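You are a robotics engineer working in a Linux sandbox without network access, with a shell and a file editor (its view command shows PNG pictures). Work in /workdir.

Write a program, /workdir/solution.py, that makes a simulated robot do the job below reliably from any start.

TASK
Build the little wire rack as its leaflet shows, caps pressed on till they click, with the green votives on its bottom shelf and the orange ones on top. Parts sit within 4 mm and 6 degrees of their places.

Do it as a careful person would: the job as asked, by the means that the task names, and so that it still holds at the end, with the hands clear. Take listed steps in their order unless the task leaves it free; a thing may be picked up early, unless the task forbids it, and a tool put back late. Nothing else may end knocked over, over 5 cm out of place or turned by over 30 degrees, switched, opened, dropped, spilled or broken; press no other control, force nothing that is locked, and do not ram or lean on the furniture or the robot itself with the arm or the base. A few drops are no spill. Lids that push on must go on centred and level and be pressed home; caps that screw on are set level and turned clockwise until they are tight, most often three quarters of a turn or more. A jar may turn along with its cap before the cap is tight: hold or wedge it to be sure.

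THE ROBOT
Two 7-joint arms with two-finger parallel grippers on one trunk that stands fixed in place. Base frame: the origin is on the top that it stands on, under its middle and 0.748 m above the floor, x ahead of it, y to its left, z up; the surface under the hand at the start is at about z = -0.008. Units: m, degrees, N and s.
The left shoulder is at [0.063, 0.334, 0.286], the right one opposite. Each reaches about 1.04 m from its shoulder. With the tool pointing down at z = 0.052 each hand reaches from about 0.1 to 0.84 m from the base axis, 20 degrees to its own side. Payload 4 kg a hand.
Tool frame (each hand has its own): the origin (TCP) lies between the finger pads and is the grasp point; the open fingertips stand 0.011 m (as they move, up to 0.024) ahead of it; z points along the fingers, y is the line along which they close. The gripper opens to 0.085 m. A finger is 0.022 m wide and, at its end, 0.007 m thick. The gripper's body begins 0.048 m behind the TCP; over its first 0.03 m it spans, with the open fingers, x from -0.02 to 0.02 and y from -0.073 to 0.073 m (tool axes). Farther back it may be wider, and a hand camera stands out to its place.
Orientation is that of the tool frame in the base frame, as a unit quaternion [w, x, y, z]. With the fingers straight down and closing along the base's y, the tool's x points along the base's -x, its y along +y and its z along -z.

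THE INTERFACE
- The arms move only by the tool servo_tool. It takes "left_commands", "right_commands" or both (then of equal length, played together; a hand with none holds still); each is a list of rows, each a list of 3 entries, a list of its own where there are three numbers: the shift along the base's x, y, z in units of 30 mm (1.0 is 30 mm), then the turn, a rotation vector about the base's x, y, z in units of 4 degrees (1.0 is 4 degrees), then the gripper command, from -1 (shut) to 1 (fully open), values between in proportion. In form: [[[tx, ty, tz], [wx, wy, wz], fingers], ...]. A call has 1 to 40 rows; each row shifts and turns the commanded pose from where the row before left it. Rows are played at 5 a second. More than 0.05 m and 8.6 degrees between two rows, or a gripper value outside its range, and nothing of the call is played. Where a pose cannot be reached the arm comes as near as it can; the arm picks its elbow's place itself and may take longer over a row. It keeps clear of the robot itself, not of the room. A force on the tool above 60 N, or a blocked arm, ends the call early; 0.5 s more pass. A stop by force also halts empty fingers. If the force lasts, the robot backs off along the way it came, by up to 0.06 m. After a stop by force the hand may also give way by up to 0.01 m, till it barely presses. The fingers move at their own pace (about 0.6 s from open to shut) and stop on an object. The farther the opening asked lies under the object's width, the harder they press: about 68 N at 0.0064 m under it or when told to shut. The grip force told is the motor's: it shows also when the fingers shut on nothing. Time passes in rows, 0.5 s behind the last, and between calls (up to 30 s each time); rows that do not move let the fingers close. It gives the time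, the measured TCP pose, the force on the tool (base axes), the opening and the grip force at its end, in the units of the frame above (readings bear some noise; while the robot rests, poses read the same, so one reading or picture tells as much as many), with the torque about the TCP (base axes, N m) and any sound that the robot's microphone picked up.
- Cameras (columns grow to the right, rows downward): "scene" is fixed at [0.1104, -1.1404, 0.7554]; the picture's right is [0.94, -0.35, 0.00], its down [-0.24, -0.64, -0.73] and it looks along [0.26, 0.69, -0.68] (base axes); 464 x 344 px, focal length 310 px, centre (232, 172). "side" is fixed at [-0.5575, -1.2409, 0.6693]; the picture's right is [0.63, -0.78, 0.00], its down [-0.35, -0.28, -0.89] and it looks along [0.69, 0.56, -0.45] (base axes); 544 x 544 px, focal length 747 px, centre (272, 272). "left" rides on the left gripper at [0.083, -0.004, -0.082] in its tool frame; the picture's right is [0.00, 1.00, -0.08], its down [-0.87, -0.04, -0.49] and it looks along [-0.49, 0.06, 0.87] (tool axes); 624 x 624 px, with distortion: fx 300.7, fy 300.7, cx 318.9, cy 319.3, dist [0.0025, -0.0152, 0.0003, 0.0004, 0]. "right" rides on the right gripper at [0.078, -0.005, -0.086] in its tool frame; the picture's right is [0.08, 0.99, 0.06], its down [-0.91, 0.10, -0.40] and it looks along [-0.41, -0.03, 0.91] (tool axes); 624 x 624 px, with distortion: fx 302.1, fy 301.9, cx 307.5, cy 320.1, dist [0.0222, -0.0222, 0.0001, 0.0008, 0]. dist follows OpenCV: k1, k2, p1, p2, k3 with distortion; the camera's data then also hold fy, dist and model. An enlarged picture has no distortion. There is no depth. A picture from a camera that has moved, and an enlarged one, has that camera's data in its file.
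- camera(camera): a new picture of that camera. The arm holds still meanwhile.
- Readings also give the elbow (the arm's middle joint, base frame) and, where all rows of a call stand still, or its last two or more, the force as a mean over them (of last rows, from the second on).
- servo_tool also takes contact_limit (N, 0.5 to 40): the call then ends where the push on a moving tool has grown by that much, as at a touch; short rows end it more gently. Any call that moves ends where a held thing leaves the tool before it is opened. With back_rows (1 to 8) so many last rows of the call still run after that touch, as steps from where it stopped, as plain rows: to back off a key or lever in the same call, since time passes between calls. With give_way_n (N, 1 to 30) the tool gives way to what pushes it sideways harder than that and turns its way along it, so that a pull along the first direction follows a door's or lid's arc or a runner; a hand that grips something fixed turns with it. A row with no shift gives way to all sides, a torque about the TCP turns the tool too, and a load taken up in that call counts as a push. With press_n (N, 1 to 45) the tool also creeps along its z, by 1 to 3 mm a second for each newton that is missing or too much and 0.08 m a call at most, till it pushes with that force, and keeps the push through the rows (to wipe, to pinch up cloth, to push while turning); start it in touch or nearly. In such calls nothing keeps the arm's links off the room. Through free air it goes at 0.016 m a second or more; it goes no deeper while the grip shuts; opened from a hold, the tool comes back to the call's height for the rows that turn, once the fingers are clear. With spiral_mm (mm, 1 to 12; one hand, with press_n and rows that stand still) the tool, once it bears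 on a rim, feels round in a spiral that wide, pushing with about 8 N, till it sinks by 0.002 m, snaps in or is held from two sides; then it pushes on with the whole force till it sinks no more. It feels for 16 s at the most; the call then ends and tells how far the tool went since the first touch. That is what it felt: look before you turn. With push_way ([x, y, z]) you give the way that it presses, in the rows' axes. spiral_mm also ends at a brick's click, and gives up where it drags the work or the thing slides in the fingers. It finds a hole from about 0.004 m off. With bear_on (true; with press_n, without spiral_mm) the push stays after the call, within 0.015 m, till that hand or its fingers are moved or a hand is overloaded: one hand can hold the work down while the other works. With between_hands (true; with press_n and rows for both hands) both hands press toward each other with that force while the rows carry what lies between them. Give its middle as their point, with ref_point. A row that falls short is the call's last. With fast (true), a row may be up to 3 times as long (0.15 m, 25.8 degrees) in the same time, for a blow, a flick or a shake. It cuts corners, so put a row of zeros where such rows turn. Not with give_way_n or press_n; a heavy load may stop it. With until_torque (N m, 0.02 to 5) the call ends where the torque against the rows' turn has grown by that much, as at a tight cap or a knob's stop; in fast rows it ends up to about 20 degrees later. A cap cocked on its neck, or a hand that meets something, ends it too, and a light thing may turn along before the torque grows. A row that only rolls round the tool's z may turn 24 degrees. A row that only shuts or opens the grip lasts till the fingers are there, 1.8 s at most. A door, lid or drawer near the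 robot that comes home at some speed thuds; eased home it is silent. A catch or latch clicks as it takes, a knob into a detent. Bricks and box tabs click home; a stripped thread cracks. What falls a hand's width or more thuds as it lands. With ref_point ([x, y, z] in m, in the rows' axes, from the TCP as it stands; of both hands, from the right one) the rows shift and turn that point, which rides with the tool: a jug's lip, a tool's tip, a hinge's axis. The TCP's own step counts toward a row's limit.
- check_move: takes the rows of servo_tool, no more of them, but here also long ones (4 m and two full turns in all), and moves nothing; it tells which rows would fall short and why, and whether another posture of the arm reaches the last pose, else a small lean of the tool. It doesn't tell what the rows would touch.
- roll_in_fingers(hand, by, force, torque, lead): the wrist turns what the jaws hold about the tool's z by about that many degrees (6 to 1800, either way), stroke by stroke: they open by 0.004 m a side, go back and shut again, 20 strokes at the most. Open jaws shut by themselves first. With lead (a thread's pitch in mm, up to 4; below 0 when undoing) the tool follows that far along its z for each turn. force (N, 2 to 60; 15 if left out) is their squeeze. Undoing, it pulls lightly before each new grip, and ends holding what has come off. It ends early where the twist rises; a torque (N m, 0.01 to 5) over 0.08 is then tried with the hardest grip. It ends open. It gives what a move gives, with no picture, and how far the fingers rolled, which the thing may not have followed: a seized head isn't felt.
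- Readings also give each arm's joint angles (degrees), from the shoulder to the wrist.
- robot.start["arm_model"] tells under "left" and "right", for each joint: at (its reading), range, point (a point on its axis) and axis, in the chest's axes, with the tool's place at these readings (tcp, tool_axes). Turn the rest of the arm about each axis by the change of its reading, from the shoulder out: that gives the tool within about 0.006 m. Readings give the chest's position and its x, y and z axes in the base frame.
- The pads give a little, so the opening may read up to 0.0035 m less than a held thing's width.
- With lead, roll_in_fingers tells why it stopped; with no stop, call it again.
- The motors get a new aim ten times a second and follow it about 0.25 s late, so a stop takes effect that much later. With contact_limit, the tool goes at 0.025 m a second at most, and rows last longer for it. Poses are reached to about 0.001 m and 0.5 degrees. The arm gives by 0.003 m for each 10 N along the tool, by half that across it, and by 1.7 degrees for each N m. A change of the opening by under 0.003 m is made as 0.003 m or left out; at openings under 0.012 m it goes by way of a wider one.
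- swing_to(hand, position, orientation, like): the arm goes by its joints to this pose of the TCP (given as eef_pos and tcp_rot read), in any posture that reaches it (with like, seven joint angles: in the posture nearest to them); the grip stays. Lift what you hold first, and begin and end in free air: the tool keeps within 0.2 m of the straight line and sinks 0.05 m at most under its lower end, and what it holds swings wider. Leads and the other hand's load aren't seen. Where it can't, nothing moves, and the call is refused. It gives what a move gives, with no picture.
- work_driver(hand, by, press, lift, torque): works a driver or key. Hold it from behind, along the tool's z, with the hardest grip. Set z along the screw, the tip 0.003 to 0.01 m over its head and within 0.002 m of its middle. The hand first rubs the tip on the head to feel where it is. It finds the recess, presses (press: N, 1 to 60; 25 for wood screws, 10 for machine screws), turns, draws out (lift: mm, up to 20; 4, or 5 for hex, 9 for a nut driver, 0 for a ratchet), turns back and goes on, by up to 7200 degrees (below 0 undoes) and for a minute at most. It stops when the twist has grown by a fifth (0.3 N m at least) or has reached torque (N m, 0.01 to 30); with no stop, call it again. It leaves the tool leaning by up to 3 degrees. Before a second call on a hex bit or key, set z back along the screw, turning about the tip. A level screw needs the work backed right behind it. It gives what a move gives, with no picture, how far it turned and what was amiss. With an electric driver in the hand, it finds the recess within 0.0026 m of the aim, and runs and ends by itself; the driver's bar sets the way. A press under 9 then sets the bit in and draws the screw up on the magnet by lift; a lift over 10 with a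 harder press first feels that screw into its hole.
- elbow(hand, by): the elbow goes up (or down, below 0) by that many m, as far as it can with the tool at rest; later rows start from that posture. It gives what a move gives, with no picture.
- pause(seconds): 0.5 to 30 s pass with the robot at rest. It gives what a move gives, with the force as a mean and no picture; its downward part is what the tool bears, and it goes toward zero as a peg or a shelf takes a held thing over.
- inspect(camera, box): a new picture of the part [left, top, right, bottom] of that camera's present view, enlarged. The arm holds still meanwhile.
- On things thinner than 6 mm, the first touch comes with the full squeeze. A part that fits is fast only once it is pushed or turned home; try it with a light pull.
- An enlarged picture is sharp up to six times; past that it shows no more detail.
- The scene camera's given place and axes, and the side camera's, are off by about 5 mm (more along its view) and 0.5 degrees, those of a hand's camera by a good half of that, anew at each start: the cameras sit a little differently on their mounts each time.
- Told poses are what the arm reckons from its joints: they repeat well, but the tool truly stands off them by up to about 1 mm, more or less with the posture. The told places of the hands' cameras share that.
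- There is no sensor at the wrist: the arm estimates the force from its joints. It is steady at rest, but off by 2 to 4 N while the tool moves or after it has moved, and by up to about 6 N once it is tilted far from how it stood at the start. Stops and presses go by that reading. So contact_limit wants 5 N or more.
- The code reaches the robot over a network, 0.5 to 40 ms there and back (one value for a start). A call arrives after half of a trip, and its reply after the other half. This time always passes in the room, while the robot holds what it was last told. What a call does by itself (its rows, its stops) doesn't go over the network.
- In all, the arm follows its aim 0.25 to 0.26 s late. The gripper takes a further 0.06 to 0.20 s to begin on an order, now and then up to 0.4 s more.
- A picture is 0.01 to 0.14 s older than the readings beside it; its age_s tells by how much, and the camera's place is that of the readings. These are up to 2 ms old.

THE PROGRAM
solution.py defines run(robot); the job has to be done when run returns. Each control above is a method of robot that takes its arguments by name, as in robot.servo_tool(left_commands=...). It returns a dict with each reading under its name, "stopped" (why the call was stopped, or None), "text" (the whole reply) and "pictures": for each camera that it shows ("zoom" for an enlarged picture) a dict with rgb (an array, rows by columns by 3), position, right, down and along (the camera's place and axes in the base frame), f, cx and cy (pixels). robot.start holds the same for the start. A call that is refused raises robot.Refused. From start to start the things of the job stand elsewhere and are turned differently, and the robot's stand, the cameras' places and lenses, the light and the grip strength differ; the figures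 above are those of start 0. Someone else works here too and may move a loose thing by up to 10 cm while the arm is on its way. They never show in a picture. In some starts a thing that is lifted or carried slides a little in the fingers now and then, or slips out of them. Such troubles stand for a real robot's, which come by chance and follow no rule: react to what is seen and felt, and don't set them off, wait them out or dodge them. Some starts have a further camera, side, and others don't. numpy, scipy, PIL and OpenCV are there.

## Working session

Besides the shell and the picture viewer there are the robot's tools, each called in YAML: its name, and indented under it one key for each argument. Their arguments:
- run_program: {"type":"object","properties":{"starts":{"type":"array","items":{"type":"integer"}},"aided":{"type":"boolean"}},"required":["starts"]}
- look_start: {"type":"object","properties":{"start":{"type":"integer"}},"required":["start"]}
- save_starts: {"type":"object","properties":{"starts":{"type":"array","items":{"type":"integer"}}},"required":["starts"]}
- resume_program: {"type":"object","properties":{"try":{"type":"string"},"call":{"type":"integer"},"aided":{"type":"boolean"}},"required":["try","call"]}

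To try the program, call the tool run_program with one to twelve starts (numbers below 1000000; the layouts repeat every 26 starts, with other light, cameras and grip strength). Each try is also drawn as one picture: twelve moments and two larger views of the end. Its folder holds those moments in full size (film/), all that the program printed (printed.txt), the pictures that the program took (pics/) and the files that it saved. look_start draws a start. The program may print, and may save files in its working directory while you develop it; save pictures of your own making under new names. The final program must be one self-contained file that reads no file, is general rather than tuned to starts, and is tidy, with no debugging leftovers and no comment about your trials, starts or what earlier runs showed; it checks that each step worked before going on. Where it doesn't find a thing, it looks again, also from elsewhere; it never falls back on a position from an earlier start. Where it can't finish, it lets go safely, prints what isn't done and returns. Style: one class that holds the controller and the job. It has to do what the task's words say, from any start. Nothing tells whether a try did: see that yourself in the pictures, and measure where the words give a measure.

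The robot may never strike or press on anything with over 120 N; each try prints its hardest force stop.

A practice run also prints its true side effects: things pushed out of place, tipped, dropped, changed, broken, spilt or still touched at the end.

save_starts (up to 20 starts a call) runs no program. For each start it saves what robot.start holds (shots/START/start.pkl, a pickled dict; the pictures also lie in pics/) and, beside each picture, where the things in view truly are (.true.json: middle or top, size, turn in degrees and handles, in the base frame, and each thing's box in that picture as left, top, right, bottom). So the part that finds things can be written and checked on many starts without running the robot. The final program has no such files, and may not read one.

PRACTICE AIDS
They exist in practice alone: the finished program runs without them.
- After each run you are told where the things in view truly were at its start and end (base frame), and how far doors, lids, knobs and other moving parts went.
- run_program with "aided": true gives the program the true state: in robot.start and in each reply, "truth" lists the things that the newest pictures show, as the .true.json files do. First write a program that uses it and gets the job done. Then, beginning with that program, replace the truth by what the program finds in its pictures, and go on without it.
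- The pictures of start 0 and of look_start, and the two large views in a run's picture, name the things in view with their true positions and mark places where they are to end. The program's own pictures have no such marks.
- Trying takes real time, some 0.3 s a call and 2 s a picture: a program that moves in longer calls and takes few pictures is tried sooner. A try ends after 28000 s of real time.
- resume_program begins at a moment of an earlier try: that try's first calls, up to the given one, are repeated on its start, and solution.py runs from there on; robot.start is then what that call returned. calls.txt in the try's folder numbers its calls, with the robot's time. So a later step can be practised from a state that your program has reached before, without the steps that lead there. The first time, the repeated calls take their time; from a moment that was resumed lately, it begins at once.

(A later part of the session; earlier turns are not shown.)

```bash
cd /workdir && cat src/e_find.py src/f_arm.py
```

```text
# ---------------------------------------------------------------- finding parts on the table
# An area is (x from, y from, x to, y to). Maps of it have x along their columns and y along their rows.

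GRAIN = 0.8 * MM
LEANING = rot(60 * DEG * X)


def laid_flat(view, area, height, grain=GRAIN, slant=1.3):
    """What the view shows of a level plane: its place in the area's map, its colours and where they hold."""
    eye = view.pose[:3, 3]
    rows, columns = view.hidden.shape
    corners = (np.array([(0, 0), (columns, 0), (0, rows), (columns, rows)]) - view.centre) / view.f
    rays = np.c_[corners, np.ones(4)] @ view.pose[:3, :3].T
    spread = eye[:2] + (eye[2] - height) * np.clip(rays[:, :2] / np.maximum(-rays[:, 2:], 0.05), -slant, slant)
    low, high = ((np.clip([spread.min(0), spread.max(0)], area[:2], area[2:]) - area[:2]) / grain).astype(int)
    if min(high - low) < 8 or eye[2] < height:
        return None
    origin = np.append(area[:2] + low * grain, height)
    lens = np.array([[view.f, 0, view.centre[0]], [0, view.f, view.centre[1]], [0, 0, 1]])
    warp = lens @ view.pose[:3, :3].T @ np.c_[grain * X, grain * Y, origin - eye]
    rgb, seen = (cv2.warpPerspective(image, warp, tuple(high - low), flags=cv2.WARP_INVERSE_MAP | way)
                 for image, way in ((view.rgb, cv2.INTER_LINEAR), (1 - view.hidden, cv2.INTER_NEAREST)))
    return np.s_[low[1]:high[1], low[0]:high[0]], rgb, cv2.erode(seen, np.ones((7, 7), np.uint8))


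def map_size(area, grain=GRAIN):
    return int((area[3] - area[1]) / grain) + 1, int((area[2] - area[0]) / grain) + 1


def level_edges(views, area, height, slant=1.3):
    """The mean edge field of the views on a level plane: only edges at that height add up."""
    total, count = np.zeros((*map_size(area), 2), np.float32), np.full(map_size(area), 0.5, np.float32)
    for window, rgb, seen in filter(None, (laid_flat(view, area, height, GRAIN, slant) for view in views)):
        for top in range(0, len(rgb), 256):
            band = np.s_[top:top + 256]
            total[window][band] += edge_field(tone_of(rgb[band]), 0.05) * seen[band, :, None]
        count[window] += seen
    total /= count[..., None]
    return total


def ring_map(field, radii):
    span = int(max(radii) / GRAIN) + 2
    v, u = np.mgrid[-span:span + 1, -span:span + 1]
    band = sum(np.maximum(1 - abs(np.hypot(u, v) - radius / GRAIN), 0) for radius in radii)
    return sum(cv2.filter2D(plane, -1, band * wave(2 * np.arctan2(v, u)) / band.sum())
               for plane, wave in zip(cv2.split(field), (np.cos, np.sin)))


def peaks(score, count, spacing):
    """The pixels of the highest scores, at least the spacing apart."""
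    score, found = score.copy(), []
    for _ in range(count):
        _, top, _, spot = cv2.minMaxLoc(score)
        if top > 0.06:
            found.append(np.array(spot, float))
            cv2.circle(score, spot, int(spacing), 0, -1)
    return found


def shelf_guesses(score, kind):
    """Pixels and headings at which all four corners of a shelf lie on rings."""
    yaws = np.arange(0, 2 * np.pi, 0.4 * DEG)
    corners = np.array([mark.offset[0] + 1j * mark.offset[1] for mark in kind.marks]) / GRAIN * np.exp(1j * yaws)[:, None]
    widened, found = cv2.dilate(score, np.ones((3, 3), np.uint8)), []
    for (u, v), first in itertools.product(peaks(score, 30, 12), (0, 1)):
        spots = u + 1j * v + corners - corners[:, first:first + 1]
        total = np.sqrt(np.maximum(sample(widened, np.dstack([spots.real, spots.imag])), 0)).sum(1)
        middle = spots[total.argmax()].mean()
        found.append((total.max(), np.array([middle.real, middle.imag]), yaws[total.argmax()]))
    return [guess[1:] for guess in sorted(found, key=lambda guess: -guess[0])[:20]]


def rail_guesses(field, count):
    """Pixels and headings of straight bars that stand alone and end after a rail's length."""
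    small = cv2.split(cv2.resize(field, None, fx=1 / 3, fy=1 / 3, interpolation=cv2.INTER_AREA))
    v, u = np.mgrid[-36:37, -36:37] * 2.4
    best, heading = np.zeros_like(small[0]), np.zeros_like(small[0])
    for yaw in np.arange(0, np.pi, 2.5 * DEG):
        along, across = abs(u * np.cos(yaw) + v * np.sin(yaw)), abs(v * np.cos(yaw) - u * np.sin(yaw))
        line = np.clip(2 - across / 2, 0, 1)
        bar, ends, sides = line * (along < 58), line * (abs(along - 75) < 9), (abs(across - 9) < 4) * (along < 58)
        score = cv2.filter2D(-float(np.cos(2 * yaw)) * small[0] - float(np.sin(2 * yaw)) * small[1], -1,
                             bar / bar.sum() - 0.5 * ends / ends.sum() - 0.7 * sides / sides.sum())
        heading[score > best] = yaw
        best = np.maximum(best, score)
    return [(3 * spot + 1, heading[int(spot[1]), int(spot[0])] + turn)
            for spot in peaks(best, count // 2, 7) for turn in (0, np.pi)]


def ring_colour(view, pose, height, radius, side=0):
    """The colour along a level ring on the part: all round, or on its near (1) or far (-1) side."""
    eye = apply(inverse(pose), view.pose[:3, 3]) * side
    angles = np.arctan2(eye[1], eye[0]) + np.linspace(-1, 1, 25) * (0.5 if side else 3)
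    ring = apply(pose, [radius * bearing(angle) + height * Z for angle in angles])
    return np.median(sample(view.rgb, project(view, ring)[None])[0], axis=0) + 4.0


def looks_black(view, cap, pose):
    height, radius = cap.rings
    return ring_colour(view, pose, height, 0.75 * radius).sum() < 0.85 * ring_colour(view, pose, height, 2.5 * radius).sum()


def redness(view, votive, pose):
    """How much redder than green a votive's glass is, against its white wax: about 0.9 if orange, -0.2 if green."""
    height, outer, inner = votive.rings
    glass = (ring_colour(view, pose, height, (outer + inner) / 2) * ring_colour(view, pose, 0.7 * height, 0.97 * outer, 1)
             * ring_colour(view, pose, 0.9 * height, inner, -1)) / ring_colour(view, pose, 0.8 * height, 0.3 * inner) ** 3
    return np.log(glass[0] / glass[1])


def best_views(views, point):
    showing = [view for view in views if in_sight(view, project(view, [point]), 15)[0]]
    return sorted(showing, key=lambda view: apart(view.pose[:3, 3], point))[:4]


def examine(views, kind, pose):
    """Check a guess in the views that show it best; gives the part, with how well it matches."""
    sightings, turn = [], 2 * DEG * (kind.name == "rail")
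    for mark in kind.waiting:
        showing = best_views(views, apply(pose, mark.offset + mark.shape.at.mean(0)))
        sightings.append([seen for view in showing if (kind.name != "cap" or looks_black(view, kind, pose))
                          and (seen := sight(view, mark, pose, 10 * MM if turn else 3 * MM, (0, 0, turn)))])
    clear = [seen for group in sightings for seen in group if seen.match > 0.3]
    if turn and clear:
        pose = frame(pose[:3, 3], max(clear, key=lambda seen: seen.match).pose[:3, :3])
    if clear:
        pose = settle(pose, clear, [5 * MM, 5 * MM, 0.5 * MM, 0, 0, 2 * DEG], noise=0.5 * MM)
    fill = [0.15] * (min(len(views), 2) if len(sightings) == 1 else 1)
    matches = [sorted([seen.match * agrees(seen, pose, 3 * MM) for seen in group] + fill)[-len(fill):] for group in sightings]
    part = Record(kind=kind, pose=pose, sightings=sightings, match=np.mean(matches))
    if kind.name == "votive":
        part.redness = np.median([redness(view, kind, pose) for view in showing] or 0)
    return part


def spot(views, kind, area, table, known, tries=30):
    """The parts of a kind that stand in the area, other than the known ones; the best matches come first."""
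    height, *radii = kind.rings
    field = level_edges(views, area, table + kind.rests + height)
    if not radii:
        guesses = rail_guesses(field, tries)
    elif len(kind.marks) > 1:
        guesses = shelf_guesses(ring_map(field, radii), kind)
    else:
        guesses = [(pixel, 0) for pixel in peaks(ring_map(field, radii), tries, radii[0] / GRAIN)]

    def vacant(pose, others):
        return clearance(apply(pose, [0.5 * height * Z]), [block for part in others for block in blocks_of(part)]) > 5 * MM

    checked, found = [], []
    for pixel, yaw in guesses:
        pose = upright(np.append(area[:2] + pixel * GRAIN, table + kind.rests), yaw)
        if vacant(pose, known) and (not radii or all(apart(pose[:3, 3], part.pose[:3, 3]) > 5 * MM for part in checked)):
            checked.append(examine(views, kind, pose))
    for part in sorted(checked, key=lambda part: -part.match):
        found += [part] if vacant(part.pose, known + found) else []
    return found


def gauge(views, area, table):
    """The kit's scale and the table's height, from collars that show in more than one view."""
    shelf = make_kit(1.0)["shelf"]
    collar, sightings, height = Record(shape=shelf.marks[0].shape, offset=np.zeros(3)), [], table + COLLAR * MM
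    for view in views:
        around = view.pose[[0, 1, 0, 1], 3] + (-0.4, -0.4, 0.4, 0.4)
        for pixel in peaks(ring_map(level_edges([view], around, height), (10 * MM, 5.45 * MM)), 6, 12):
            seen = sight(view, collar, frame(np.append(around[:2] + pixel * GRAIN, height)), 2 * MM)
            seen = seen and sight(view, collar, seen.pose, MM)
            if seen and seen.match > 0.5:
                sightings.append(seen)
    votes = []
    for a, b in itertools.combinations(sightings, 2):
        base, gap = b.eye - a.eye, (a.point - a.eye) - (b.point - b.eye)
        if np.linalg.norm(base) > 0.08:
            scale = base @ gap / (gap @ gap)
            if abs(scale - 1) < 0.2 and np.linalg.norm(base - scale * gap) < 4 * MM:
                votes.append((scale, a.eye[2] + scale * (a.point[2] - a.eye[2] - COLLAR * MM)))
    return np.median(votes, axis=0) if len(votes) >= 3 else None


def regauge(shelves):
    """The factor by which the scale is off, and the table's height, from the corners of whole shelves."""
    factors, heights = [], []
    for shelf in shelves:
        corners = []
        for mark, group in zip(shelf.kind.marks, shelf.sightings):
            group = [seen for seen in group if seen.match > 0.4 and agrees(seen, shelf.pose, 4 * MM)]
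            if len(group) > 1:
                pose = settle(shelf.pose, group, [5 * MM] * 3 + [0] * 3, noise=0.3 * MM)
                corners.append((apply(pose, mark.offset), mark.offset))
                heights.append(pose[2, 3])
        factors += [apart(a, b) / apart(p, q) for (a, p), (b, q) in itertools.combinations(corners, 2)
                    if apart(p, q) > 0.15]
    return (np.median(factors), np.median(heights)) if factors else None


def seen_from(plane, view):
    return Record(**{**vars(view), "pose": inverse(plane) @ view.pose})


def printed_points(views, area):
    """Points of print that two views share, on boards that lean back from the robot."""
    plane, extent = frame(0.6 * X, rot(-90 * DEG * Z) @ LEANING), np.array([-area[3], -0.15, -area[1], 0.4])
    sift, shots, points = cv2.SIFT_create(1200, contrastThreshold=0.015), [], [np.zeros((0, 3))]
    for view in views:
        if view.pose[0, 3] > 0.4 and (flat := laid_flat(seen_from(plane, view), extent, 0, 1.5 * MM, 3)):
            keys, codes = sift.detectAndCompute(*flat[1:])
            if len(keys) > 10:
                spots = extent[:2] + (cv2.KeyPoint_convert(keys) + (flat[0][1].start, flat[0][0].start)) * 1.5 * MM
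                eye = view.pose[:3, 3]
                shots.append((eye, unit(apply(plane, np.c_[spots, 0 * spots[:, 0]]) - eye), codes))
    for (a, rays_a, codes_a), (b, rays_b, codes_b) in itertools.combinations(shots, 2):
        for best, second in cv2.BFMatcher().knnMatch(codes_a, codes_b, 2):
            if best.distance < 0.8 * second.distance:
                rays = np.c_[rays_a[best.queryIdx], -rays_b[best.trainIdx]]
                lengths = np.linalg.lstsq(rays, b - a, rcond=None)[0]
                if np.linalg.norm(rays @ lengths - (b - a)) < 3 * MM:
                    points.append(a + lengths[0] * rays[:, 0])
    return np.vstack(points)


def leaflets(views, area, table):
    """The room that the leaflets take: slabs through planes full of print, as wide as their side edges show."""
    points, found = printed_points(views, area) - table * Z, []
    points = points[(points[:, 2] > 0.01) & (points[:, 2] < 0.3)]
    while len(points) > 25:
        planes = []
        for yaw in np.arange(-130, -50, 0.5) * DEG:
            axes = rot(yaw * Z) @ LEANING
            depths = np.sort(points @ axes[:, 2])
            counts = np.searchsorted(depths, depths + 4 * MM) - np.arange(len(depths))
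            planes.append((counts.max(), yaw, depths[counts.argmax()] + 2 * MM, axes))
        count, _, depth, axes = max(planes)
        if count < 25:
            break
        plane = frame(depth / axes[0, 2] * X, axes)
        along, _, off = apply(inverse(plane), points).T
        inked = np.sort(along[abs(off) < 3 * MM])
        counts = np.searchsorted(inked, inked + 0.44) - np.arange(len(inked))
        first, last = np.percentile(inked[counts.argmax():][:counts.max()], (2, 98))
        extent = np.array([last - 0.5, 0.01, first + 0.5, 0.22])
        plane = shifted(plane, table * Z)
        upright_edges = level_edges([seen_from(plane, view) for view in views], extent, 0, 3)[..., 0].mean(0)
        left, right = np.meshgrid(*[extent[0] + GRAIN * np.arange(len(upright_edges))] * 2)
        score = (upright_edges + upright_edges[:, None]) * (left < first) * (right > last) * (abs(right - left - 0.42) < 0.05)
        left, right = (left.flat[score.argmax()], right.flat[score.argmax()]) if score.max() > 0.6 else (first, last)
        slab = plane @ frame(((left + right) / 2, 0, -0.055), rot(-90 * DEG * X))
        found.append(block(slab, 0, 0.32, ((right - left) / 2 + 5 * MM, 0.06)))
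        points = points[(along < left - 0.05) | (along > right + 0.05)]
    return found


# ---------------------------------------------------------------- the arms
# Postures keep the elbow up, over the line from the shoulder to the wrist. Angles are in radians.

UPPER, FORE, WRIST = 0.4208, 0.3143, 0.3095
LOWEST, HIGHEST = np.array([(-165, -115, -1, 14, -91, -112, -160), (165, 115, 1, 144, 91, 112, 160)]) * DEG
HOVER, LIFT = 0.06, 0.035


def pointing(yaw, tilt=0.0):
    """The axes of a tool that points down with its camera toward the yaw, tilted about the line it closes along."""
    return rot(yaw * Z) @ rot(tilt * Y) * (1, -1, -1)


def backed(tool, by=HOVER):
    return shifted(tool, -by * tool[:3, 2])


def posture(hand, tool):
    reach = apply(tool, -WRIST * Z) - hand.shoulder
    turn = np.arctan2(reach[1], reach[0])
    bend = np.arccos(np.clip((reach @ reach - UPPER ** 2 - FORE ** 2) / (2 * UPPER * FORE), -1, 1))
    lean = np.arctan2(np.hypot(*reach[:2]), reach[2]) - np.arctan2(FORE * np.sin(bend), UPPER + FORE * np.cos(bend))
    wrist = (rot(turn * Z) @ rot((lean + bend) * Y)).T @ tool[:3, :3] * (-1, -1, 1)
    roll = wrap(np.arctan2(wrist[1, 2], wrist[0, 2]), np.pi)
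    wrist = rot(-roll * Z) @ wrist
    return np.array([turn, lean, 0, bend, roll, np.arctan2(wrist[0, 2], wrist[2, 2]), np.arctan2(wrist[1, 0], wrist[1, 1])])


def links(hand, angles):
    """The frames of the upper arm, the forearm and the tool."""
    turn, lean, _, bend, roll, pitch, spin = angles
    upper = frame(hand.shoulder, rot(turn * Z) @ rot(lean * Y))
    fore = upper @ frame(UPPER * Z, rot(bend * Y))
    return upper, fore, fore @ frame(FORE * Z, rot(roll * Z) @ rot(pitch * Y)) @ upright(WRIST * Z, spin + np.pi)


def strain(hand, tool):
    """How awkward the pose is for the arm; infinite if it is out of reach."""
    angles = posture(hand, tool)
    if (angles < LOWEST).any() or (angles > HIGHEST).any():
        return np.inf
    bend, roll, _, spin = angles[3:] / DEG
    return 0.8 * ((bend - 80) / 63) ** 8 + 0.5 * (roll / 90) ** 2 + 0.6 * (spin / 160) ** 4


def raised(hand, tool, height):
    """The pose lifted to that height, and drawn in as far as the arm's reach demands."""
    tool = shifted(tool, max(height - tool[2, 3], 0) * Z)
    reach = apply(tool, -WRIST * Z) - hand.shoulder
    excess = np.hypot(*reach[:2]) - np.sqrt(max(0.725 ** 2 - reach[2] ** 2, 0.01))
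    return shifted(tool, -max(excess, 0) * unit(reach * (1, 1, 0)))


def climb(hand, tool, height, step=0.04):
    count = max(int(np.ceil((height - tool[2, 3]) / step)), 0)
    return [raised(hand, tool, z) for z in np.linspace(tool[2, 3], height, count + 1)[1:]]


def column_blocks(hand):
    foot = frame(hand.shoulder * (1, 1, 0))
    return [block(foot, -0.02, 0.004, (0.053, 0.053)), block(foot, 0, 0.29, rounding=0.056)]


def arm_blocks(hand):
    upper, fore, tool = links(hand, posture(hand, hand.tool))
    return [block(upper, 0, UPPER + 0.05, rounding=0.06), block(fore, 0, FORE + 0.05, rounding=0.06),
            block(tool, -WRIST, 0.025, rounding=0.11)]


def hand_balls(opening, kind=None, hold=None):
    """Small balls that cover the hand and what it holds: their places in the tool frame, and their radii."""
    balls = []
    for index, hull in enumerate(hand_hulls(opening)):
        counts = [int(np.linalg.norm(hull[7] - hull[7 - corner]) / (0.009 if index < 6 else 0.014)) + 2 for corner in (4, 2, 1)]
        grid = np.stack(np.meshgrid(*(np.linspace(0, 1, count) for count in counts)), -1).reshape(-1, 3)
        grid = grid[(grid % 1 == 0).any(1)]
        weights = abs(1 - np.array(list(itertools.product((0, 1), repeat=3))) - grid[:, None]).prod(2)
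        balls.append(np.c_[weights @ hull, np.full(len(grid), 0 if index < 6 else 4 * MM)])
    if kind:
        balls.append(np.pad(apply(hold, kind.whole.at[::4]), ((0, 0), (0, 1))))
    balls = np.vstack(balls)
    return balls[:, :3], balls[:, 3]


def room(hand, tool, balls, blocks, enough):
    """The least gap between the arm in this pose and the blocks, or between its hand and the arm itself."""
    upper, fore, _ = links(hand, posture(hand, tool))
    bones = [apply(link, np.outer(np.linspace(*span, 9), Z))
             for link, span in ((upper, (0.08, UPPER)), (fore, (0, FORE)), (tool, (-WRIST, -0.15)))]
    own = column_blocks(hand) + [block(upper, 0, UPPER, rounding=0.045)]
    return min(clearance(np.vstack(bones), blocks, 0.052, enough), clearance(apply(tool, balls[0]), blocks + own, balls[1], enough))


def station_cost(hand, tool, empty, laden, blocks, table):
    """How awkward it is to work in this pose: to come and go along the tool and straight up."""
    stops = [(tool, empty), (backed(tool, HOVER / 2), empty), (backed(tool), laden), (shifted(tool, LIFT * Z), laden)]
    cost = max(strain(hand, pose) for pose, _ in stops[::2])
    if cost == np.inf:
        return cost
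    stops += [(pose, laden) for pose in climb(hand, backed(tool), 0.3, 0.06)]
    headroom = apply(tool, empty[0][empty[1] > 0])[:, 2].min() - table
    gap = min(15 * MM, headroom - 0.01)
    for pose, balls in stops:
        gap = room(hand, pose, balls, blocks, gap)
        if gap < 0:
            return np.inf
    return cost + 4 * (1 - gap / (15 * MM)) ** 2 + 15 * max(0.09 - headroom, 0)


def route(hand, goal, balls, blocks, table):
    """The lowest way to the goal that keeps clear: poses to rise through, to swing to and to sink through."""
    ways = []
    for height in np.arange(max(min(hand.tool[2, 3], goal[2, 3], 0.45), 0.2), 0.5, 0.035):
        up, down = [hand.tool] + climb(hand, hand.tool, height), [goal] + climb(hand, goal, height)
        first, last = posture(hand, up[-1]), posture(hand, down[-1])
        halfway = links(hand, (first + last) / 2)[2]
        wide = frame(hand.shoulder * (1, 1, 0) + 0.45 * bearing((first[0] + last[0]) / 2) + height * Z, halfway[:3, :3])
        for detour, swings in enumerate(([halfway] * int(abs(first[0] - last[0]) > 70 * DEG), [raised(hand, wide, height)])):
            if detour and strain(hand, swings[0]) == np.inf:
                continue
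            postures, gap = [first, *(posture(hand, pose) for pose in swings), last], 0.04
            for a, b in zip(postures, postures[1:]):
                for angles in np.linspace(a, b, int((abs(b - a) / (4, 4, 4, 6, 10, 10, 12)).max() / DEG) + 2):
                    tool = links(hand, angles)[2]
                    gap = min(gap, apply(tool, balls[0])[:, 2].min() - table - 0.11)
                    gap = room(hand, tool, balls, blocks, gap) if gap > 0 else gap
            ways.append((gap - 0.02 * height - 4 * MM * detour, up[1:], swings + down[-1:], down[-2::-1]))
            if gap >= 0.04:
                return ways[-1][1:]
    best = max(ways, key=lambda way: way[0])
    return best[1:] if best[0] > 0 else None


def grip_pose(kind, spin, tilt, aside=0.0):
    """The tool's pose in the frame of a part that it pinches; tilted fingertips reach no lower than straight ones."""
    bite = (kind.bite - 8 * MM * abs(np.sin(tilt))) / np.cos(tilt)
    tool = upright((0, 0, 0), spin) @ kind.grip @ frame(aside * X, pointing(0, tilt))
    return backed(tool, fingertip(kind.width) - bite)
```

```bash
cd /workdir && sed -n 1,260p src/g_job.py
```

```text
# ---------------------------------------------------------------- the job

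TABLE = np.array([-0.12, -0.95, 0.85, 0.6])
ROUNDS = {"right": [(-10, 0), (-55, 0), (-95, 0), (-50, 1), (-24, 1), (2, 1), (28, 1), (32, 0)],
          "left": [(-2, 0), (-8, 1), (-35, 1), (-40, 0)]}
PARKED = {"right": -85, "left": 35}
ON_TABLE = np.array([5 * MM, 5 * MM, 0.5 * MM, 0, 0, 3 * DEG])
IN_HAND = np.array([3 * MM, 0.5 * MM, 2 * MM, 0.7 * DEG, 3 * DEG, 0.7 * DEG])


class Setback(Exception):
    """Something has not worked as meant."""


class RackBuilder:
    def __init__(self, robot):
        self.robot = robot
        self.hands = [Record(name=name, side=side, shoulder=np.array([0.06, -0.33 * side, 0.2857]), opening=0.085,
                             load=None, hold=None, parked=False) for name, side in (("right", 1), ("left", -1))]
        self.sounds, self.turns = [], itertools.cycle((0, 11, -11))
        self.note(robot.start)
        for hand in self.hands:
            picture = robot.start["pictures"][hand.name]
            hand.lens = picture["f"], (picture["cx"], picture["cy"])
            hand.mount = hand.told_mount = inverse(hand.tool) @ self.camera_pose(picture)
        self.table, self.scale, self.kit = -0.005, None, None
        self.rack, self.loose, self.fitted, self.holders = None, [], [], []
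        self.fixtures = [block(frame((0.03, 0, 0)), 0, 0.14, rounding=0.058), block(frame((-0.17, 0, 0)), 0, 1, (0.23, 0.04))]

    # ------------------------------------------------------------ moving

    def note(self, reply):
        for hand in self.hands:
            if hand.name + "_eef_pos" in reply:
                axes = Rotation.from_quat(np.roll(reply[hand.name + "_tcp_rot"], -1)).as_matrix()
                hand.tool = frame(reply[hand.name + "_eef_pos"], axes)
                hand.force, hand.width = np.array(reply[hand.name + "_ft_force"]), reply[hand.name + "_gripper_width"]
                hand.squeeze = reply[hand.name + "_finger_force"]
        if reply.get("heard"):
            self.sounds.append(str(reply["heard"]))

    def call(self, control, **arguments):
        try:
            reply = getattr(self.robot, control)(**arguments)
        except self.robot.Refused as refusal:
            raise Setback(f"the robot refused a move: {refusal}") from refusal
        self.note(reply)
        for hand in self.hands:
            if hand.load and not self.holds(hand, hand.load.kind):
                part, hand.load = hand.load, None
                part.pose = hand.tool @ hand.hold
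                raise Setback(f"a {part.kind.name} slipped out of the fingers")
        return reply

    @staticmethod
    def holds(hand, kind):
        return hand.squeeze > 5 and max(kind.width - 5 * MM, MM) < hand.width < kind.width + 3 * MM

    def move(self, hand, *poses, step=0.03, rest=2, **limits):
        """Go straight through the poses; tells whether that went without a stop."""
        fingers, rows = min(hand.opening / 0.0425 - 1, 1.0), []
        for last, pose in zip((hand.tool, *poses), poses):
            shift, turn = (pose - last)[:3, 3], rotvec(pose[:3, :3] @ last[:3, :3].T) / DEG
            count = int(max(np.linalg.norm(shift) / step, np.linalg.norm(turn) / 4)) + 1
            rows += [[(shift / count / 0.03).tolist(), (turn / count / 4).tolist(), fingers]] * count
        rows += [[[0, 0, 0], [0, 0, 0], fingers]] * rest
        return not any(self.call("servo_tool", **{hand.name + "_commands": rows[first:first + 40]}, **limits)["stopped"]
                       for first in range(0, len(rows), 40))

    def set_fingers(self, hand, opening):
        if opening != hand.opening:
            hand.opening = opening
            self.move(hand, rest=3)

    def swing(self, hand, tool):
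        angles = posture(hand, tool) / DEG * (hand.side, 1, 1, 1, -hand.side, 1, -hand.side)
        reply = self.call("swing_to", hand=hand.name, position=tool[:3, 3].tolist(), like=angles.tolist(),
                          orientation=np.roll(Rotation.from_matrix(tool[:3, :3]).as_quat(), 1).tolist())
        if reply["stopped"]:
            raise Setback(f"the {hand.name} arm was stopped on its way")

    def other(self, hand):
        return self.hands[hand is self.hands[0]]

    def obstacles(self, *ignored):
        parts = [part for part in self.loose + self.fitted if not any(part is thing for thing in ignored)]
        return self.fixtures + self.holders + [solid for part in parts for solid in blocks_of(part)]

    def note_holders(self):
        """The blocks that posts and rails wait on stay in the way after these have left them."""
        for part in self.loose:
            if part.kind.name == "rail":
                self.holders.append(block(part.pose @ frame(0.02 * Y), -4 * MM, LEG * MM, (0.085, 0.038)))
            elif part.kind.rests:
                self.holders += [block(part.pose, -BLOCK * MM, 0, rounding=0.02), block(part.pose, 0, STUD * MM, rounding=5 * MM)]

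    def fly(self, hand, goal):
        other = self.other(hand)
        balls = hand_balls(hand.width, hand.load and hand.load.kind, hand.hold)
        way = route(hand, goal, balls, self.obstacles(hand.load) + column_blocks(other) + arm_blocks(other), self.table)
        if way is None:
            raise Setback(f"the {hand.name} arm has no clear way")
        up, swings, down = way
        hand.parked = False
        if up and not self.move(hand, *up, step=0.045, rest=0):
            raise Setback(f"the {hand.name} arm was stopped on its way up")
        for pose in swings:
            self.swing(hand, pose)
        if not self.move(hand, *down):
            raise Setback(f"the {hand.name} arm was stopped on its way down")

    @staticmethod
    def lookout(hand, degrees, radius, height, tilt=0.0):
        position = hand.shoulder * (1, 1, 0) + radius * bearing(degrees * DEG) + height * Z
        return frame(position, pointing(degrees * DEG, tilt))

    def park(self, hand):
        if not hand.parked:
            self.fly(hand, self.lookout(hand, PARKED[hand.name], 0.34, 0.42))
            hand.parked = True

    def travel(self, hand, goal):
        self.park(self.other(hand))
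        self.fly(hand, goal)

    # ------------------------------------------------------------ looking

    @staticmethod
    def camera_pose(picture):
        left, _, right = np.linalg.svd(np.array([picture["right"], picture["down"], picture["along"]]).T)
        return frame(picture["position"], left @ right)

    def picture(self, hand, box):
        picture = self.call("inspect", camera=hand.name, box=[int(edge) for edge in box])["pictures"]["zoom"]
        hand.tool = self.camera_pose(picture) @ inverse(hand.told_mount)
        centre = picture["cx"] - 0.5, picture["cy"] - 0.5
        return make_view(picture["rgb"], hand.tool, hand.mount, picture["f"], centre, hand.width)

    def zoom(self, hand, shape, pose, margin):
        """An enlarged view of the shape; None if too little of it is in sight."""
        wide = make_view(self.robot.start["pictures"][hand.name]["rgb"], hand.tool, hand.mount, *hand.lens, hand.width)
        points, pixels, _ = outline(shape, pose, wide)
        if len(points) < max(12, 0.2 * len(shape.at)):
            return None
        low, high, size = pixels.min(0), pixels.max(0), len(wide.hidden)
        depth = np.median(apply(inverse(wide.pose) @ pose, points)[:, 2])
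        half = int(np.clip(max(high - low) / 2 + margin * wide.f / depth + 6, size / 12, size / 2))
        middle = np.clip((low + high) // 2, half, size - half)
        return self.picture(hand, [*(middle - half), *(middle + half)])

    def calibrate(self, hand):
        """Find how the camera sits on the hand, from its view of the open finger pads."""
        lens, views = Record(pose=hand.told_mount, f=hand.lens[0], centre=hand.lens[1]), []
        for pad in np.array([(3, 45, -5), (3, -45, -5)]) * MM:
            half = int(0.03 * lens.f / apply(inverse(lens.pose), pad)[2])
            middle = np.clip(project(lens, pad).astype(int), half, 624 - half)
            views.append(self.picture(hand, [*(middle - half), *(middle + half)]))
            views[-1].pose, views[-1].hidden[:] = hand.told_mount, 0
        tool = find_tool(views)
        if tool is not None:
            hand.mount = inverse(tool) @ hand.told_mount

    def scan(self, around=None):
        """Sharp views of the table, or only around a point; each time from somewhat different places."""
        views, turn = [], next(self.turns)
        stops = [(hand, self.lookout(hand, degrees + turn, 0.31 + 0.19 * far, 0.34 + 0.1 * bool(hand.load), -5 * DEG * far))
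                 for hand in self.hands for degrees, far in ROUNDS[hand.name]]
        if around is not None:
            stops = [stops[index] for index in sorted(np.argsort([apart(apply(tool, 0.08 * X), around) for _, tool in stops])[:4])]
        for hand, tool in stops:
            self.travel(hand, tool)
            if hand.mount is hand.told_mount and hand.width > 0.084:
                self.calibrate(hand)
            views.append(stitched([self.picture(hand, (u, v, u + 224, v + 224)) for v in (0, 200) for u in (0, 200, 400)]))
        return views

    def size_up(self, views):
        """Learn the kit's scale, the table's height and where the leaflets and the wall behind them stand."""
        rough = gauge(views, TABLE, self.table)
        fine = rough is not None and regauge(spot(views, make_kit(rough[0])["shelf"], TABLE, rough[1], [])[:2])
        if fine:
            self.scale, self.table = rough[0] * fine[0], fine[1]
            self.kit = make_kit(self.scale)
            boards = leaflets(views, TABLE, self.table)
            self.fixtures += boards + [block(upright(board.pose[:3, 3], yaw_of(board.pose)) @ frame(0.28 * Y), -1, 1, (1.5, 0.2))
                                       for board in boards[:1]]

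    def survey(self, lost=None):
        """Find the parts whose places are unknown; one that was lost is first sought where it was last."""
        around = lost and lost.pose[:3, 3]
        if lost:
            self.loose = [part for part in self.loose if part is not lost and not (
                part.kind.rests and lost.kind.rests and apart(part.pose[:3, 3], around) < 0.1)]
        for around in (around, None, None):
            views = self.scan(around)
            area = TABLE if around is None else around[[0, 1, 0, 1]] + (-0.25, -0.25, 0.25, 0.25)
            if not self.kit:
                self.size_up(views)
            for name, count in COUNTS.items() if self.kit else ():
                known = self.loose + self.fitted
                missing = count - sum(part.kind.name == name for part in known)
                if missing:
                    self.loose += [part for part in spot(views, self.kit[name], area, self.table, known)[:missing] if part.match > 0.4]
            del views
            if len(self.loose + self.fitted) == sum(COUNTS.values()):
                break
        self.note_holders()

    def measure(self, hand, marks, pose, reach, slack, pivot=np.eye(4), whole=None, needed=1):
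        """Sight the marks of a thing near the pose; gives its true pose, or None if too few of them show."""
        views, sightings = [], []
        for mark in marks:
            view = self.zoom(hand, mark.shape, pose @ frame(mark.offset), reach)
            seen = view and sight(view, mark, pose, reach, (0, 0, slack[5] * (np.ptp(mark.shape.at[:, 0]) > 0.1)))
            if seen and seen.match > 0.35:
                views.append(view)
                sightings.append(seen)
        if sightings:
            pose = frame(pose[:3, 3], sightings[0].pose[:3, :3])
        while len(sightings) >= needed:
            found = settle(pose, sightings, slack, pivot)
            if all(agrees(seen, found, MM) for seen in sightings):
                if whole:
                    windows = list(filter(None, (window_on(view, whole, found, MM) for view in views)))
                    found = fit_edges(whole, found, windows, slack, pivot=pivot)
                return found
            sightings.pop(int(np.argmin([seen.match + agrees(seen, found, MM) for seen in sightings])))
        return None

    def look_from_above(self, point, distance, hands, yaws):
        """Bring a camera over the point; gives its hand."""
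        options = []
        for hand in hands:
            balls, blocks = hand_balls(hand.width, hand.load and hand.load.kind, hand.hold), self.obstacles(hand.load)
            for yaw, tilt in itertools.product(yaws, (0, 15, -15, 30, -30)):
                tool = frame(point, pointing(yaw, tilt * DEG)) @ frame((-0.03, 0, -distance))
                cost = strain(hand, tool) + abs(tilt) / 15 + hand.parked
                if cost < np.inf and room(hand, tool, balls, blocks, 0.02) >= 0.02:
                    options.append((cost + 0.1 * abs(wrap(yaw - yaw_of(hand.tool))), hand, tool))
        if not options:
            raise Setback("no camera can be brought over the work")
        _, hand, tool = min(options, key=lambda option: option[0])
        self.travel(hand, tool)
        return hand

    def set_rack(self, pose):
        for part in self.fitted:
            part.pose = pose @ part.place

    def find_rack(self, step):
        """Measure where the rack stands, at the level that the step works on."""
        middle = np.mean([mark.offset for mark in step.marks], axis=0)
        for turn, reach in ((90, 6 * MM), (50, 12 * MM), (130, 25 * MM)):
            yaws = yaw_of(self.rack.pose) + np.add.outer((turn, turn + 180), (-20, 0, 20)).ravel() * DEG
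            hand = self.look_from_above(apply(self.rack.pose, middle), 0.14, self.hands, yaws)
            slack = ON_TABLE * (1, 1, 6 if len(self.fitted) == 1 else 1, 1, 1, 1)
            pose = self.measure(hand, step.marks, self.rack.pose, reach, slack, needed=3)
            if pose is not None:
```

```bash
cd /workdir && sed -n 260,480p src/g_job.py; cat dbg.py
```

```text
            if pose is not None:
                self.set_rack(pose)
                return
        raise Setback("the rack is not where it was")

    # ------------------------------------------------------------ fitting a part

    def choose(self, parts, place, coming=(), gone=()):
        """The part, the hand, the grip and the part's turn in its place that make the move easiest."""
        kind, best = parts[0].kind, Record(cost=np.inf)
        empty = hand_balls(kind.opening)
        steepest = (20 if kind.name == "shelf" else 45) * DEG
        asides = (0, 0.028, -0.028) if len(kind.spins) == 2 else (0,)
        for aside, tilt in itertools.product(asides, sorted(np.linspace(-steepest, steepest, 11), key=abs)):
            laden = hand_balls(kind.width, kind, inverse(grip_pose(kind, 0, tilt, aside)))
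            for hand in self.hands:
                cost = 3 * abs(tilt) / steepest + 0.5 * bool(aside) + 0.5 * hand.parked
                if cost >= best.cost:
                    continue

                def stations(pose, *ignored):
                    blocks = [*self.obstacles(*ignored, *gone), *column_blocks(self.other(hand)), *coming]
                    tools = [(spin, pose @ grip_pose(kind, spin, tilt, aside)) for spin in kind.spins]
                    rated = [(station_cost(hand, tool, empty, laden, blocks, self.table), spin, posture(hand, tool)[6])
                             for spin, tool in tools]
                    return [station for station in rated if cost + station[0] < best.cost]

                ends = stations(self.rack.pose @ place)
                for part in parts if ends else ():
                    for start, end in itertools.product(stations(part.pose, part), ends):
                        total = cost + start[0] + end[0] + 0.1 * abs(start[2] - end[2])
                        if total < best.cost:
                            best = Record(cost=total, hand=hand, part=part, grip=grip_pose(kind, start[1], tilt, aside),
                                          place=place @ upright((0, 0, 0), end[1] - start[1]))
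        return best

    def locate(self, hand, part, marks, needed):
        slack = ON_TABLE * (1, 1, 4 if needed > 1 else 1, 1, 1, len(part.kind.spins) == 2)
        pose = self.measure(hand, marks, part.pose, 8 * MM, slack, needed=needed)
        if pose is None:
            raise Setback(f"a {part.kind.name} is not where it was")
        return pose

    def pick(self, hand, part, grip):
        kind = part.kind
        if len(kind.spins) == 2:
            yaws = yaw_of(part.pose) + np.add.outer((90, 270), (-25, 0, 25)).ravel() * DEG
            self.look_from_above(part.pose[:3, 3], 0.16, [hand], yaws)
            part.pose = self.locate(hand, part, kind.marks, min(len(kind.marks), 3))
        self.travel(hand, backed(part.pose @ grip))
        pose = self.locate(hand, part, kind.waiting if kind.name == "rail" else kind.held, 1)
        if len(kind.spins) > 2:
            part.pose = pose
        elif apart((pose @ grip)[:3, 3], (part.pose @ grip)[:3, 3]) > 3 * MM:
            raise Setback(f"a {kind.name} has moved")
        tool, hand.opening = part.pose @ grip, kind.opening
        self.move(hand, backed(tool, 0.04), step=0.008)
        self.move(hand, tool, step=0.004, contact_limit=10)
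        if np.linalg.norm((hand.tool - tool)[:3, 3]) > 3 * MM:
            raise Setback(f"the fingers met something on their way to a {kind.name}")
        self.set_fingers(hand, kind.width - 5 * MM if kind.name == "votive" else 0.0)
        if not self.holds(hand, kind):
            raise Setback(f"the fingers missed a {kind.name}")
        hand.load, hand.hold = part, inverse(hand.tool) @ part.pose
        hand.hold[1, 3] = inverse(grip)[1, 3]
        self.move(hand, shifted(hand.tool, LIFT * Z), step=0.006, rest=0)

    def press(self, hand, force, done):
        """Push down a little harder each time, without drifting sideways, till done() or the force is reached."""
        start, pushed = hand.tool[:3, 3], np.zeros(3)
        while not done() and hand.force[2] < force and pushed[2] > -0.035:
            shift = 0.7 * (start - hand.tool[:3, 3]) * (1, 1, 0) - 1.5 * MM * Z
            pushed += shift
            if not self.move(hand, shifted(hand.tool, shift), rest=1):
                return
        sunk = (start - hand.tool[:3, 3]) * Z
        if pushed.any():
            self.move(hand, shifted(hand.tool, -pushed - sunk), step=3 * MM)

    def feel(self, hand):
        """Measure how the part sits in the fingers."""
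        kind = hand.load.kind
        slack = IN_HAND * (1, 1, 1, 5 if kind.name == "shelf" else 1, 1, len(kind.spins) == 2)
        held = self.measure(hand, kind.held, hand.tool @ hand.hold, 6 * MM, slack, inverse(hand.hold),
                            kind.whole if kind.name != "rail" else None)
        if held is not None:
            hand.hold = inverse(hand.tool) @ held

    def put(self, hand, step, place):
        """Bring the held part to its place and seat it; tells whether it is home."""
        kind = hand.load.kind
        hover = 0.1 if kind.name == "shelf" else HOVER + 5 * MM
        self.travel(hand, backed(self.rack.pose @ place @ inverse(hand.hold), hover))
        footprint = blocks_of(Record(kind=kind, pose=place))
        seats = [mark for mark in step.marks if clearance(mark.offset[None], footprint) < MM]
        seats = sorted(seats, key=lambda mark: apart(apply(self.rack.pose, mark.offset), apply(hand.tool, 0.08 * X)))[:1]
        for _ in range(4):
            self.feel(hand)
            rack = self.measure(hand, seats, self.rack.pose, 4 * MM, np.array([2 * MM, 2 * MM, 0, 0, 0, 0]))
            goal = (self.rack.pose if rack is None else rack) @ place
            tool = goal @ inverse(hand.hold)
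            self.move(hand, shifted(tool, (step.depth + 0.012) * Z), step=0.008)
            self.move(hand, shifted(tool, (step.depth + 0.004) * Z))
            free, self.sounds = hand.force[2], []
            self.move(hand, shifted(tool, -4 * MM * Z), step=1.2 * MM, contact_limit=6)

            def proud():
                return (hand.tool - tool)[2, 3]

            if proud() < max(step.depth - 3 * MM, 3 * MM):
                if kind.name == "cap" and step.depth:
                    self.press(hand, free + 50, lambda: self.sounds)
                elif step.depth:
                    self.press(hand, free + 15, lambda: proud() < MM)
            self.proud = proud()
            if proud() < 3 * MM:
                return True
            self.move(hand, shifted(tool, (step.depth + 0.012) * Z), backed(tool, hover), step=0.006)
        return False

    def release(self, hand):
        kind, hand.load = hand.load.kind, None
        self.set_fingers(hand, kind.opening)
        self.move(hand, backed(hand.tool), step=0.012)

    def carry(self, plan, step):
        """Take the part to its place; tells whether it got there."""
        hand, part = plan.hand, plan.part
        try:
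            self.pick(hand, part, plan.grip)
            home = self.put(hand, step, plan.place)
        except Setback as setback:
            print(setback)
            if hand.load:
                raise
            self.set_fingers(hand, part.kind.opening)
            self.move(hand, backed(hand.tool))
            self.survey(part)
            return False
        if not home:
            raise Setback(f"a {part.kind.name} would not go into its place")
        self.release(hand)
        part.place, part.pose = plan.place, self.rack.pose @ plan.place
        self.measure(hand, part.kind.held, part.pose, 6 * MM, ON_TABLE * (1, 1, 1, 1, 1, 0))
        return True

    def waiting_for(self, step):
        return [part for part in self.loose if part.kind.name == step.name
                and (not step.colour or (part.redness > 0.2) == (step.colour == "orange"))]

    def fit(self, step, place):
        for _ in range(3):
            parts = self.waiting_for(step)
            if not parts:
                raise Setback(f"no {step.name} is to be seen")
            plan = self.choose(parts, place)
            if plan.cost == np.inf:
                raise Setback(f"no hand can bring a {step.name} to its place")
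            if self.carry(plan, step):
                self.loose = [part for part in self.loose if part is not plan.part]
                self.fitted.append(plan.part)
                return
        raise Setback(f"a {step.name} could not be fitted")

    def free_places(self):
        """Places on the table, in the rack's frame, that lie among the kit's parts and have the most room."""
        blocks = self.obstacles() + [solid for hand in self.hands for solid in column_blocks(hand)]
        middle, rated = np.mean([solid.pose[:3, 3] for solid in self.holders], axis=0), []
        for x, y in itertools.product(np.arange(-0.36, 0.37, 0.02), repeat=2):
            point = np.array([middle[0] + x, middle[1] + y, self.table + 0.01])
            if cv2.pointPolygonTest(self.ground, point[:2].tolist(), False) > 0:
                space = min(clearance(point[None], blocks, enough=0.08), apart(point, self.rack.pose[:3, 3]) - 0.13,
                            *(apart(point, hand.shoulder) - 0.2 for hand in self.hands))
                rated.append((space - 0.1 * np.hypot(x, y), space, inverse(self.rack.pose) @ frame(point - 0.01 * Z)))
        return [place for _, space, place in sorted(rated, key=lambda item: -item[0]) if space > 0.04]

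    def clear_site(self, steps):
        """Move aside the caps and votives that the rising rack would shut in."""
        coming = [solid for step in steps[:5] for place in step.places
                  for solid in blocks_of(Record(kind=self.kit[step.name], pose=self.rack.pose @ place))]
        gone = [part for step in steps[:5] for part in self.waiting_for(step)]
        for step in steps[5], steps[7]:
            for _ in range(len(step.places) + 1):
                near = [part for part in self.waiting_for(step) if apart(part.pose[:3, 3], self.rack.pose[:3, 3]) < 0.25]
                shut_in = [part for part in near if self.choose([part], frame(0.24 * Z), coming, gone).cost > 4]
                plans = (self.choose(shut_in, place) for place in self.free_places()[:30:6] if shut_in)
                plan = next((plan for plan in plans if plan.cost < np.inf), None)
                if not plan:
                    break
                self.carry(plan, Record(depth=0, marks=[]))

    def build(self):
        for hand in self.hands:
            self.move(hand, *climb(hand, hand.tool, 0.42))
        self.survey()
        self.ground = cv2.convexHull(np.float32([part.pose[:2, 3] for part in self.loose]))
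        self.rack = self.loose.pop(0)
        self.rack.place = np.eye(4)
        self.fitted.append(self.rack)
        steps = make_steps(self.scale)
        self.clear_site(steps)
        for step in steps:
            self.find_rack(step)
            for place in step.places:
                self.fit(step, place)
        for hand in self.hands:
            self.park(hand)


def run(robot):
    try:
        RackBuilder(robot).build()
    except Setback as setback:
        print("Not finished:", setback)


# ======== development logging (not part of the final program)
import time as _t, os as _os, pickle as _pk, traceback as _tb, resource as _rs
cv2.setNumThreads(1)
np.set_printoptions(precision=1,suppress=True,linewidth=220,floatmode='fixed')
_LOG=open('log.txt','w',buffering=1);_S=Record(n=0,calls=0,clock=0,t0=_t.time(),pics=None,depth=0)
def log(*a): print(f'{_S.calls}|{_S.clock:.0f}',*a,file=_LOG)
def p6(T): return np.r_[T[:3,3]/MM,rotvec(T[:3,:3])/DEG]
def _wrap(name,before=None,after=None):
    f=getattr(RackBuilder,name,None)
    if f is None: return
    def g(s,*a,**k):
        if before: before(s,*a,**k)
        try: r=f(s,*a,**k)
        except Setback as e: log('!!',name,e);raise
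        if after: after(s,r,*a,**k)
        return r
    setattr(RackBuilder,name,g)
class _Rob:
    def __init__(s,r): s._r=r
    def __getattr__(s,name):
        f=getattr(s._r,name)
        if name not in('servo_tool','swing_to','inspect','pause','camera','check_move'): return f
        def g(**k):
            _S.calls+=1;r=f(**k);_S.clock=r.get('clock',_S.clock)
            if 'truth' in r and r['truth']: _S.truth=r['truth']
            if name in('inspect','camera','check_move'): return r
            h=k.get('hand') or [x for x in k if 'commands' in x][0][:-9]
            ex={a:v for a,v in r.items() if not a.startswith(('left','right','chest','text','pictures','truth','clock')) and v}
            if 'as much as was asked' in str(ex.get('stopped')): ex['stopped']='touch'
            q=np.array(r[h+'_joint angles']).round().astype(int)
            log('   ',name[:5],h[0],np.array(r[h+'_eef_pos'])/MM,'F',np.array(r[h+'_ft_force']),'w',round(r[h+'_gripper_width']/MM,1),r[h+'_finger_force'],'q',q,'*' if ex else '',ex or '')
            return r
        return g
_sight=sight
def sight(view,mark,pose,reach,*a,**k):
    g=_sight(view,mark,pose,reach,*a,**k)
    if _S.pics is not None: _S.pics.append((view,mark,g))
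    return g
def _draw(view,items,name):
    im=view.rgb[...,::-1].astype(np.float32);im=np.clip(im*(120/max(np.median(im.max(2)),40)),0,255).astype(np.uint8).copy();im[(view.hidden>0)&(np.indices(view.hidden.shape).sum(0)%8==0),0]=200
    for (sh,T),col in zip(items,[(0,255,0),(0,0,255),(255,255,0)]):
        for p in outline(sh,T,view)[1]: cv2.circle(im,tuple(np.round(p*16).astype(int).tolist()),18,col,-1,cv2.LINE_AA,4)
    _os.makedirs('o',exist_ok=True);cv2.imwrite(f'o/{name}.jpg',im)
def _mb(s,*a,**k): _S.pics=[]
def _ma(s,r,hand,marks,pose,*a,**k):
    P,_S.pics=_S.pics,None;tag=_tb.extract_stack()[-3].name;n0=_S.n+1
    for v,m,g in P:
        _S.n+=1;_draw(v,([(m.shape,g.pose)] if g else [])+([(m.shape,r@frame(m.offset))] if r is not None else []),f'{_S.n:03d}')
    log('  M',tag,f'#{n0}','NONE' if r is None else p6(inverse(pose)@r),' '.join('-' if not g else f'{100*g.match:.0f}'+('' if r is None else f'/{np.linalg.norm(miss(g,apply(r,g.offset)))/MM:.1f}/{(apply(r,g.offset)-g.point)@unit(g.point-g.eye)/MM:.0f}') for v,m,g in P))
_wrap('measure',_mb,_ma)
def _sv(s,r,*a,**k):
    log('SURVEY',s.scale and round(s.scale,4),round(s.table/MM,1),[(p.kind.name[:2],int(100*p.match)) for p in s.loose],'MB',_rs.getrusage(0).ru_maxrss>>10,'real',int(_t.time()-_S.t0))
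    log('   ',[(p.kind.name[:2],*(p.pose[:2,3]/MM).round().astype(int).tolist()) for p in s.loose])
def _sb(s,lost=None):
    if lost and lost.pose[2,3]>s.table+.03 and _os.environ.get('X','1')=='1':
        s.scan(lost.pose[:3,3]);raise Setback('dbg stop after drop')
_wrap('survey',_sb,_sv)
_wrap('carry',lambda s,b,*a,**k:log('PLAN',b.part.kind.name,b.hand.name,b.part.pose[:3,3]/MM,'cost %.1f tilt %.0f'%(b.cost,-np.degrees(np.arcsin(b.grip[2,0])))))
_wrap('calibrate',None,lambda s,r,h:log('CAL',h.name,p6(h.mount@inverse(h.told_mount))))
_wrap('put',None,lambda s,r,*a:log('PUT',r,round(getattr(s,'proud',0)/MM,1),s.sounds))
_wrap('pick');_wrap('find_rack',lambda s,st:log('STEP',st.name))
_run=run
def run(robot):
    try: _run(_Rob(robot))
    except Exception: log(_tb.format_exc());raise
    finally: log('END real',int(_t.time()-_S.t0),'cpu',int(_t.process_time()),'MB',_rs.getrusage(0).ru_maxrss>>10)
```

```bash
cd /workdir; df -h . | tail -1; ls runs | tr '\n' ' '
```

```text
/dev/vda        252G  4.8G   77G   6% /
003_start0 004_start0 005_start0 006_start0 006_start10 006_start6 006_start9 007_start1 007_start11 007_start12 007_start13 007_start14 007_start2 007_start3 007_start4 007_start5 007_start7 007_start8 008_start15 008_start16 008_start17 008_start18 008_start19 008_start20 008_start21 008_start22 008_start23 008_start24 008_start25 009_start0 010_start0 011_start24 012_start7 013_start26 013_start27 013_start28 013_start29 013_start30 013_start31 013_start32 013_start36 013_start39 013_start41 013_start42 013_start44 
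```

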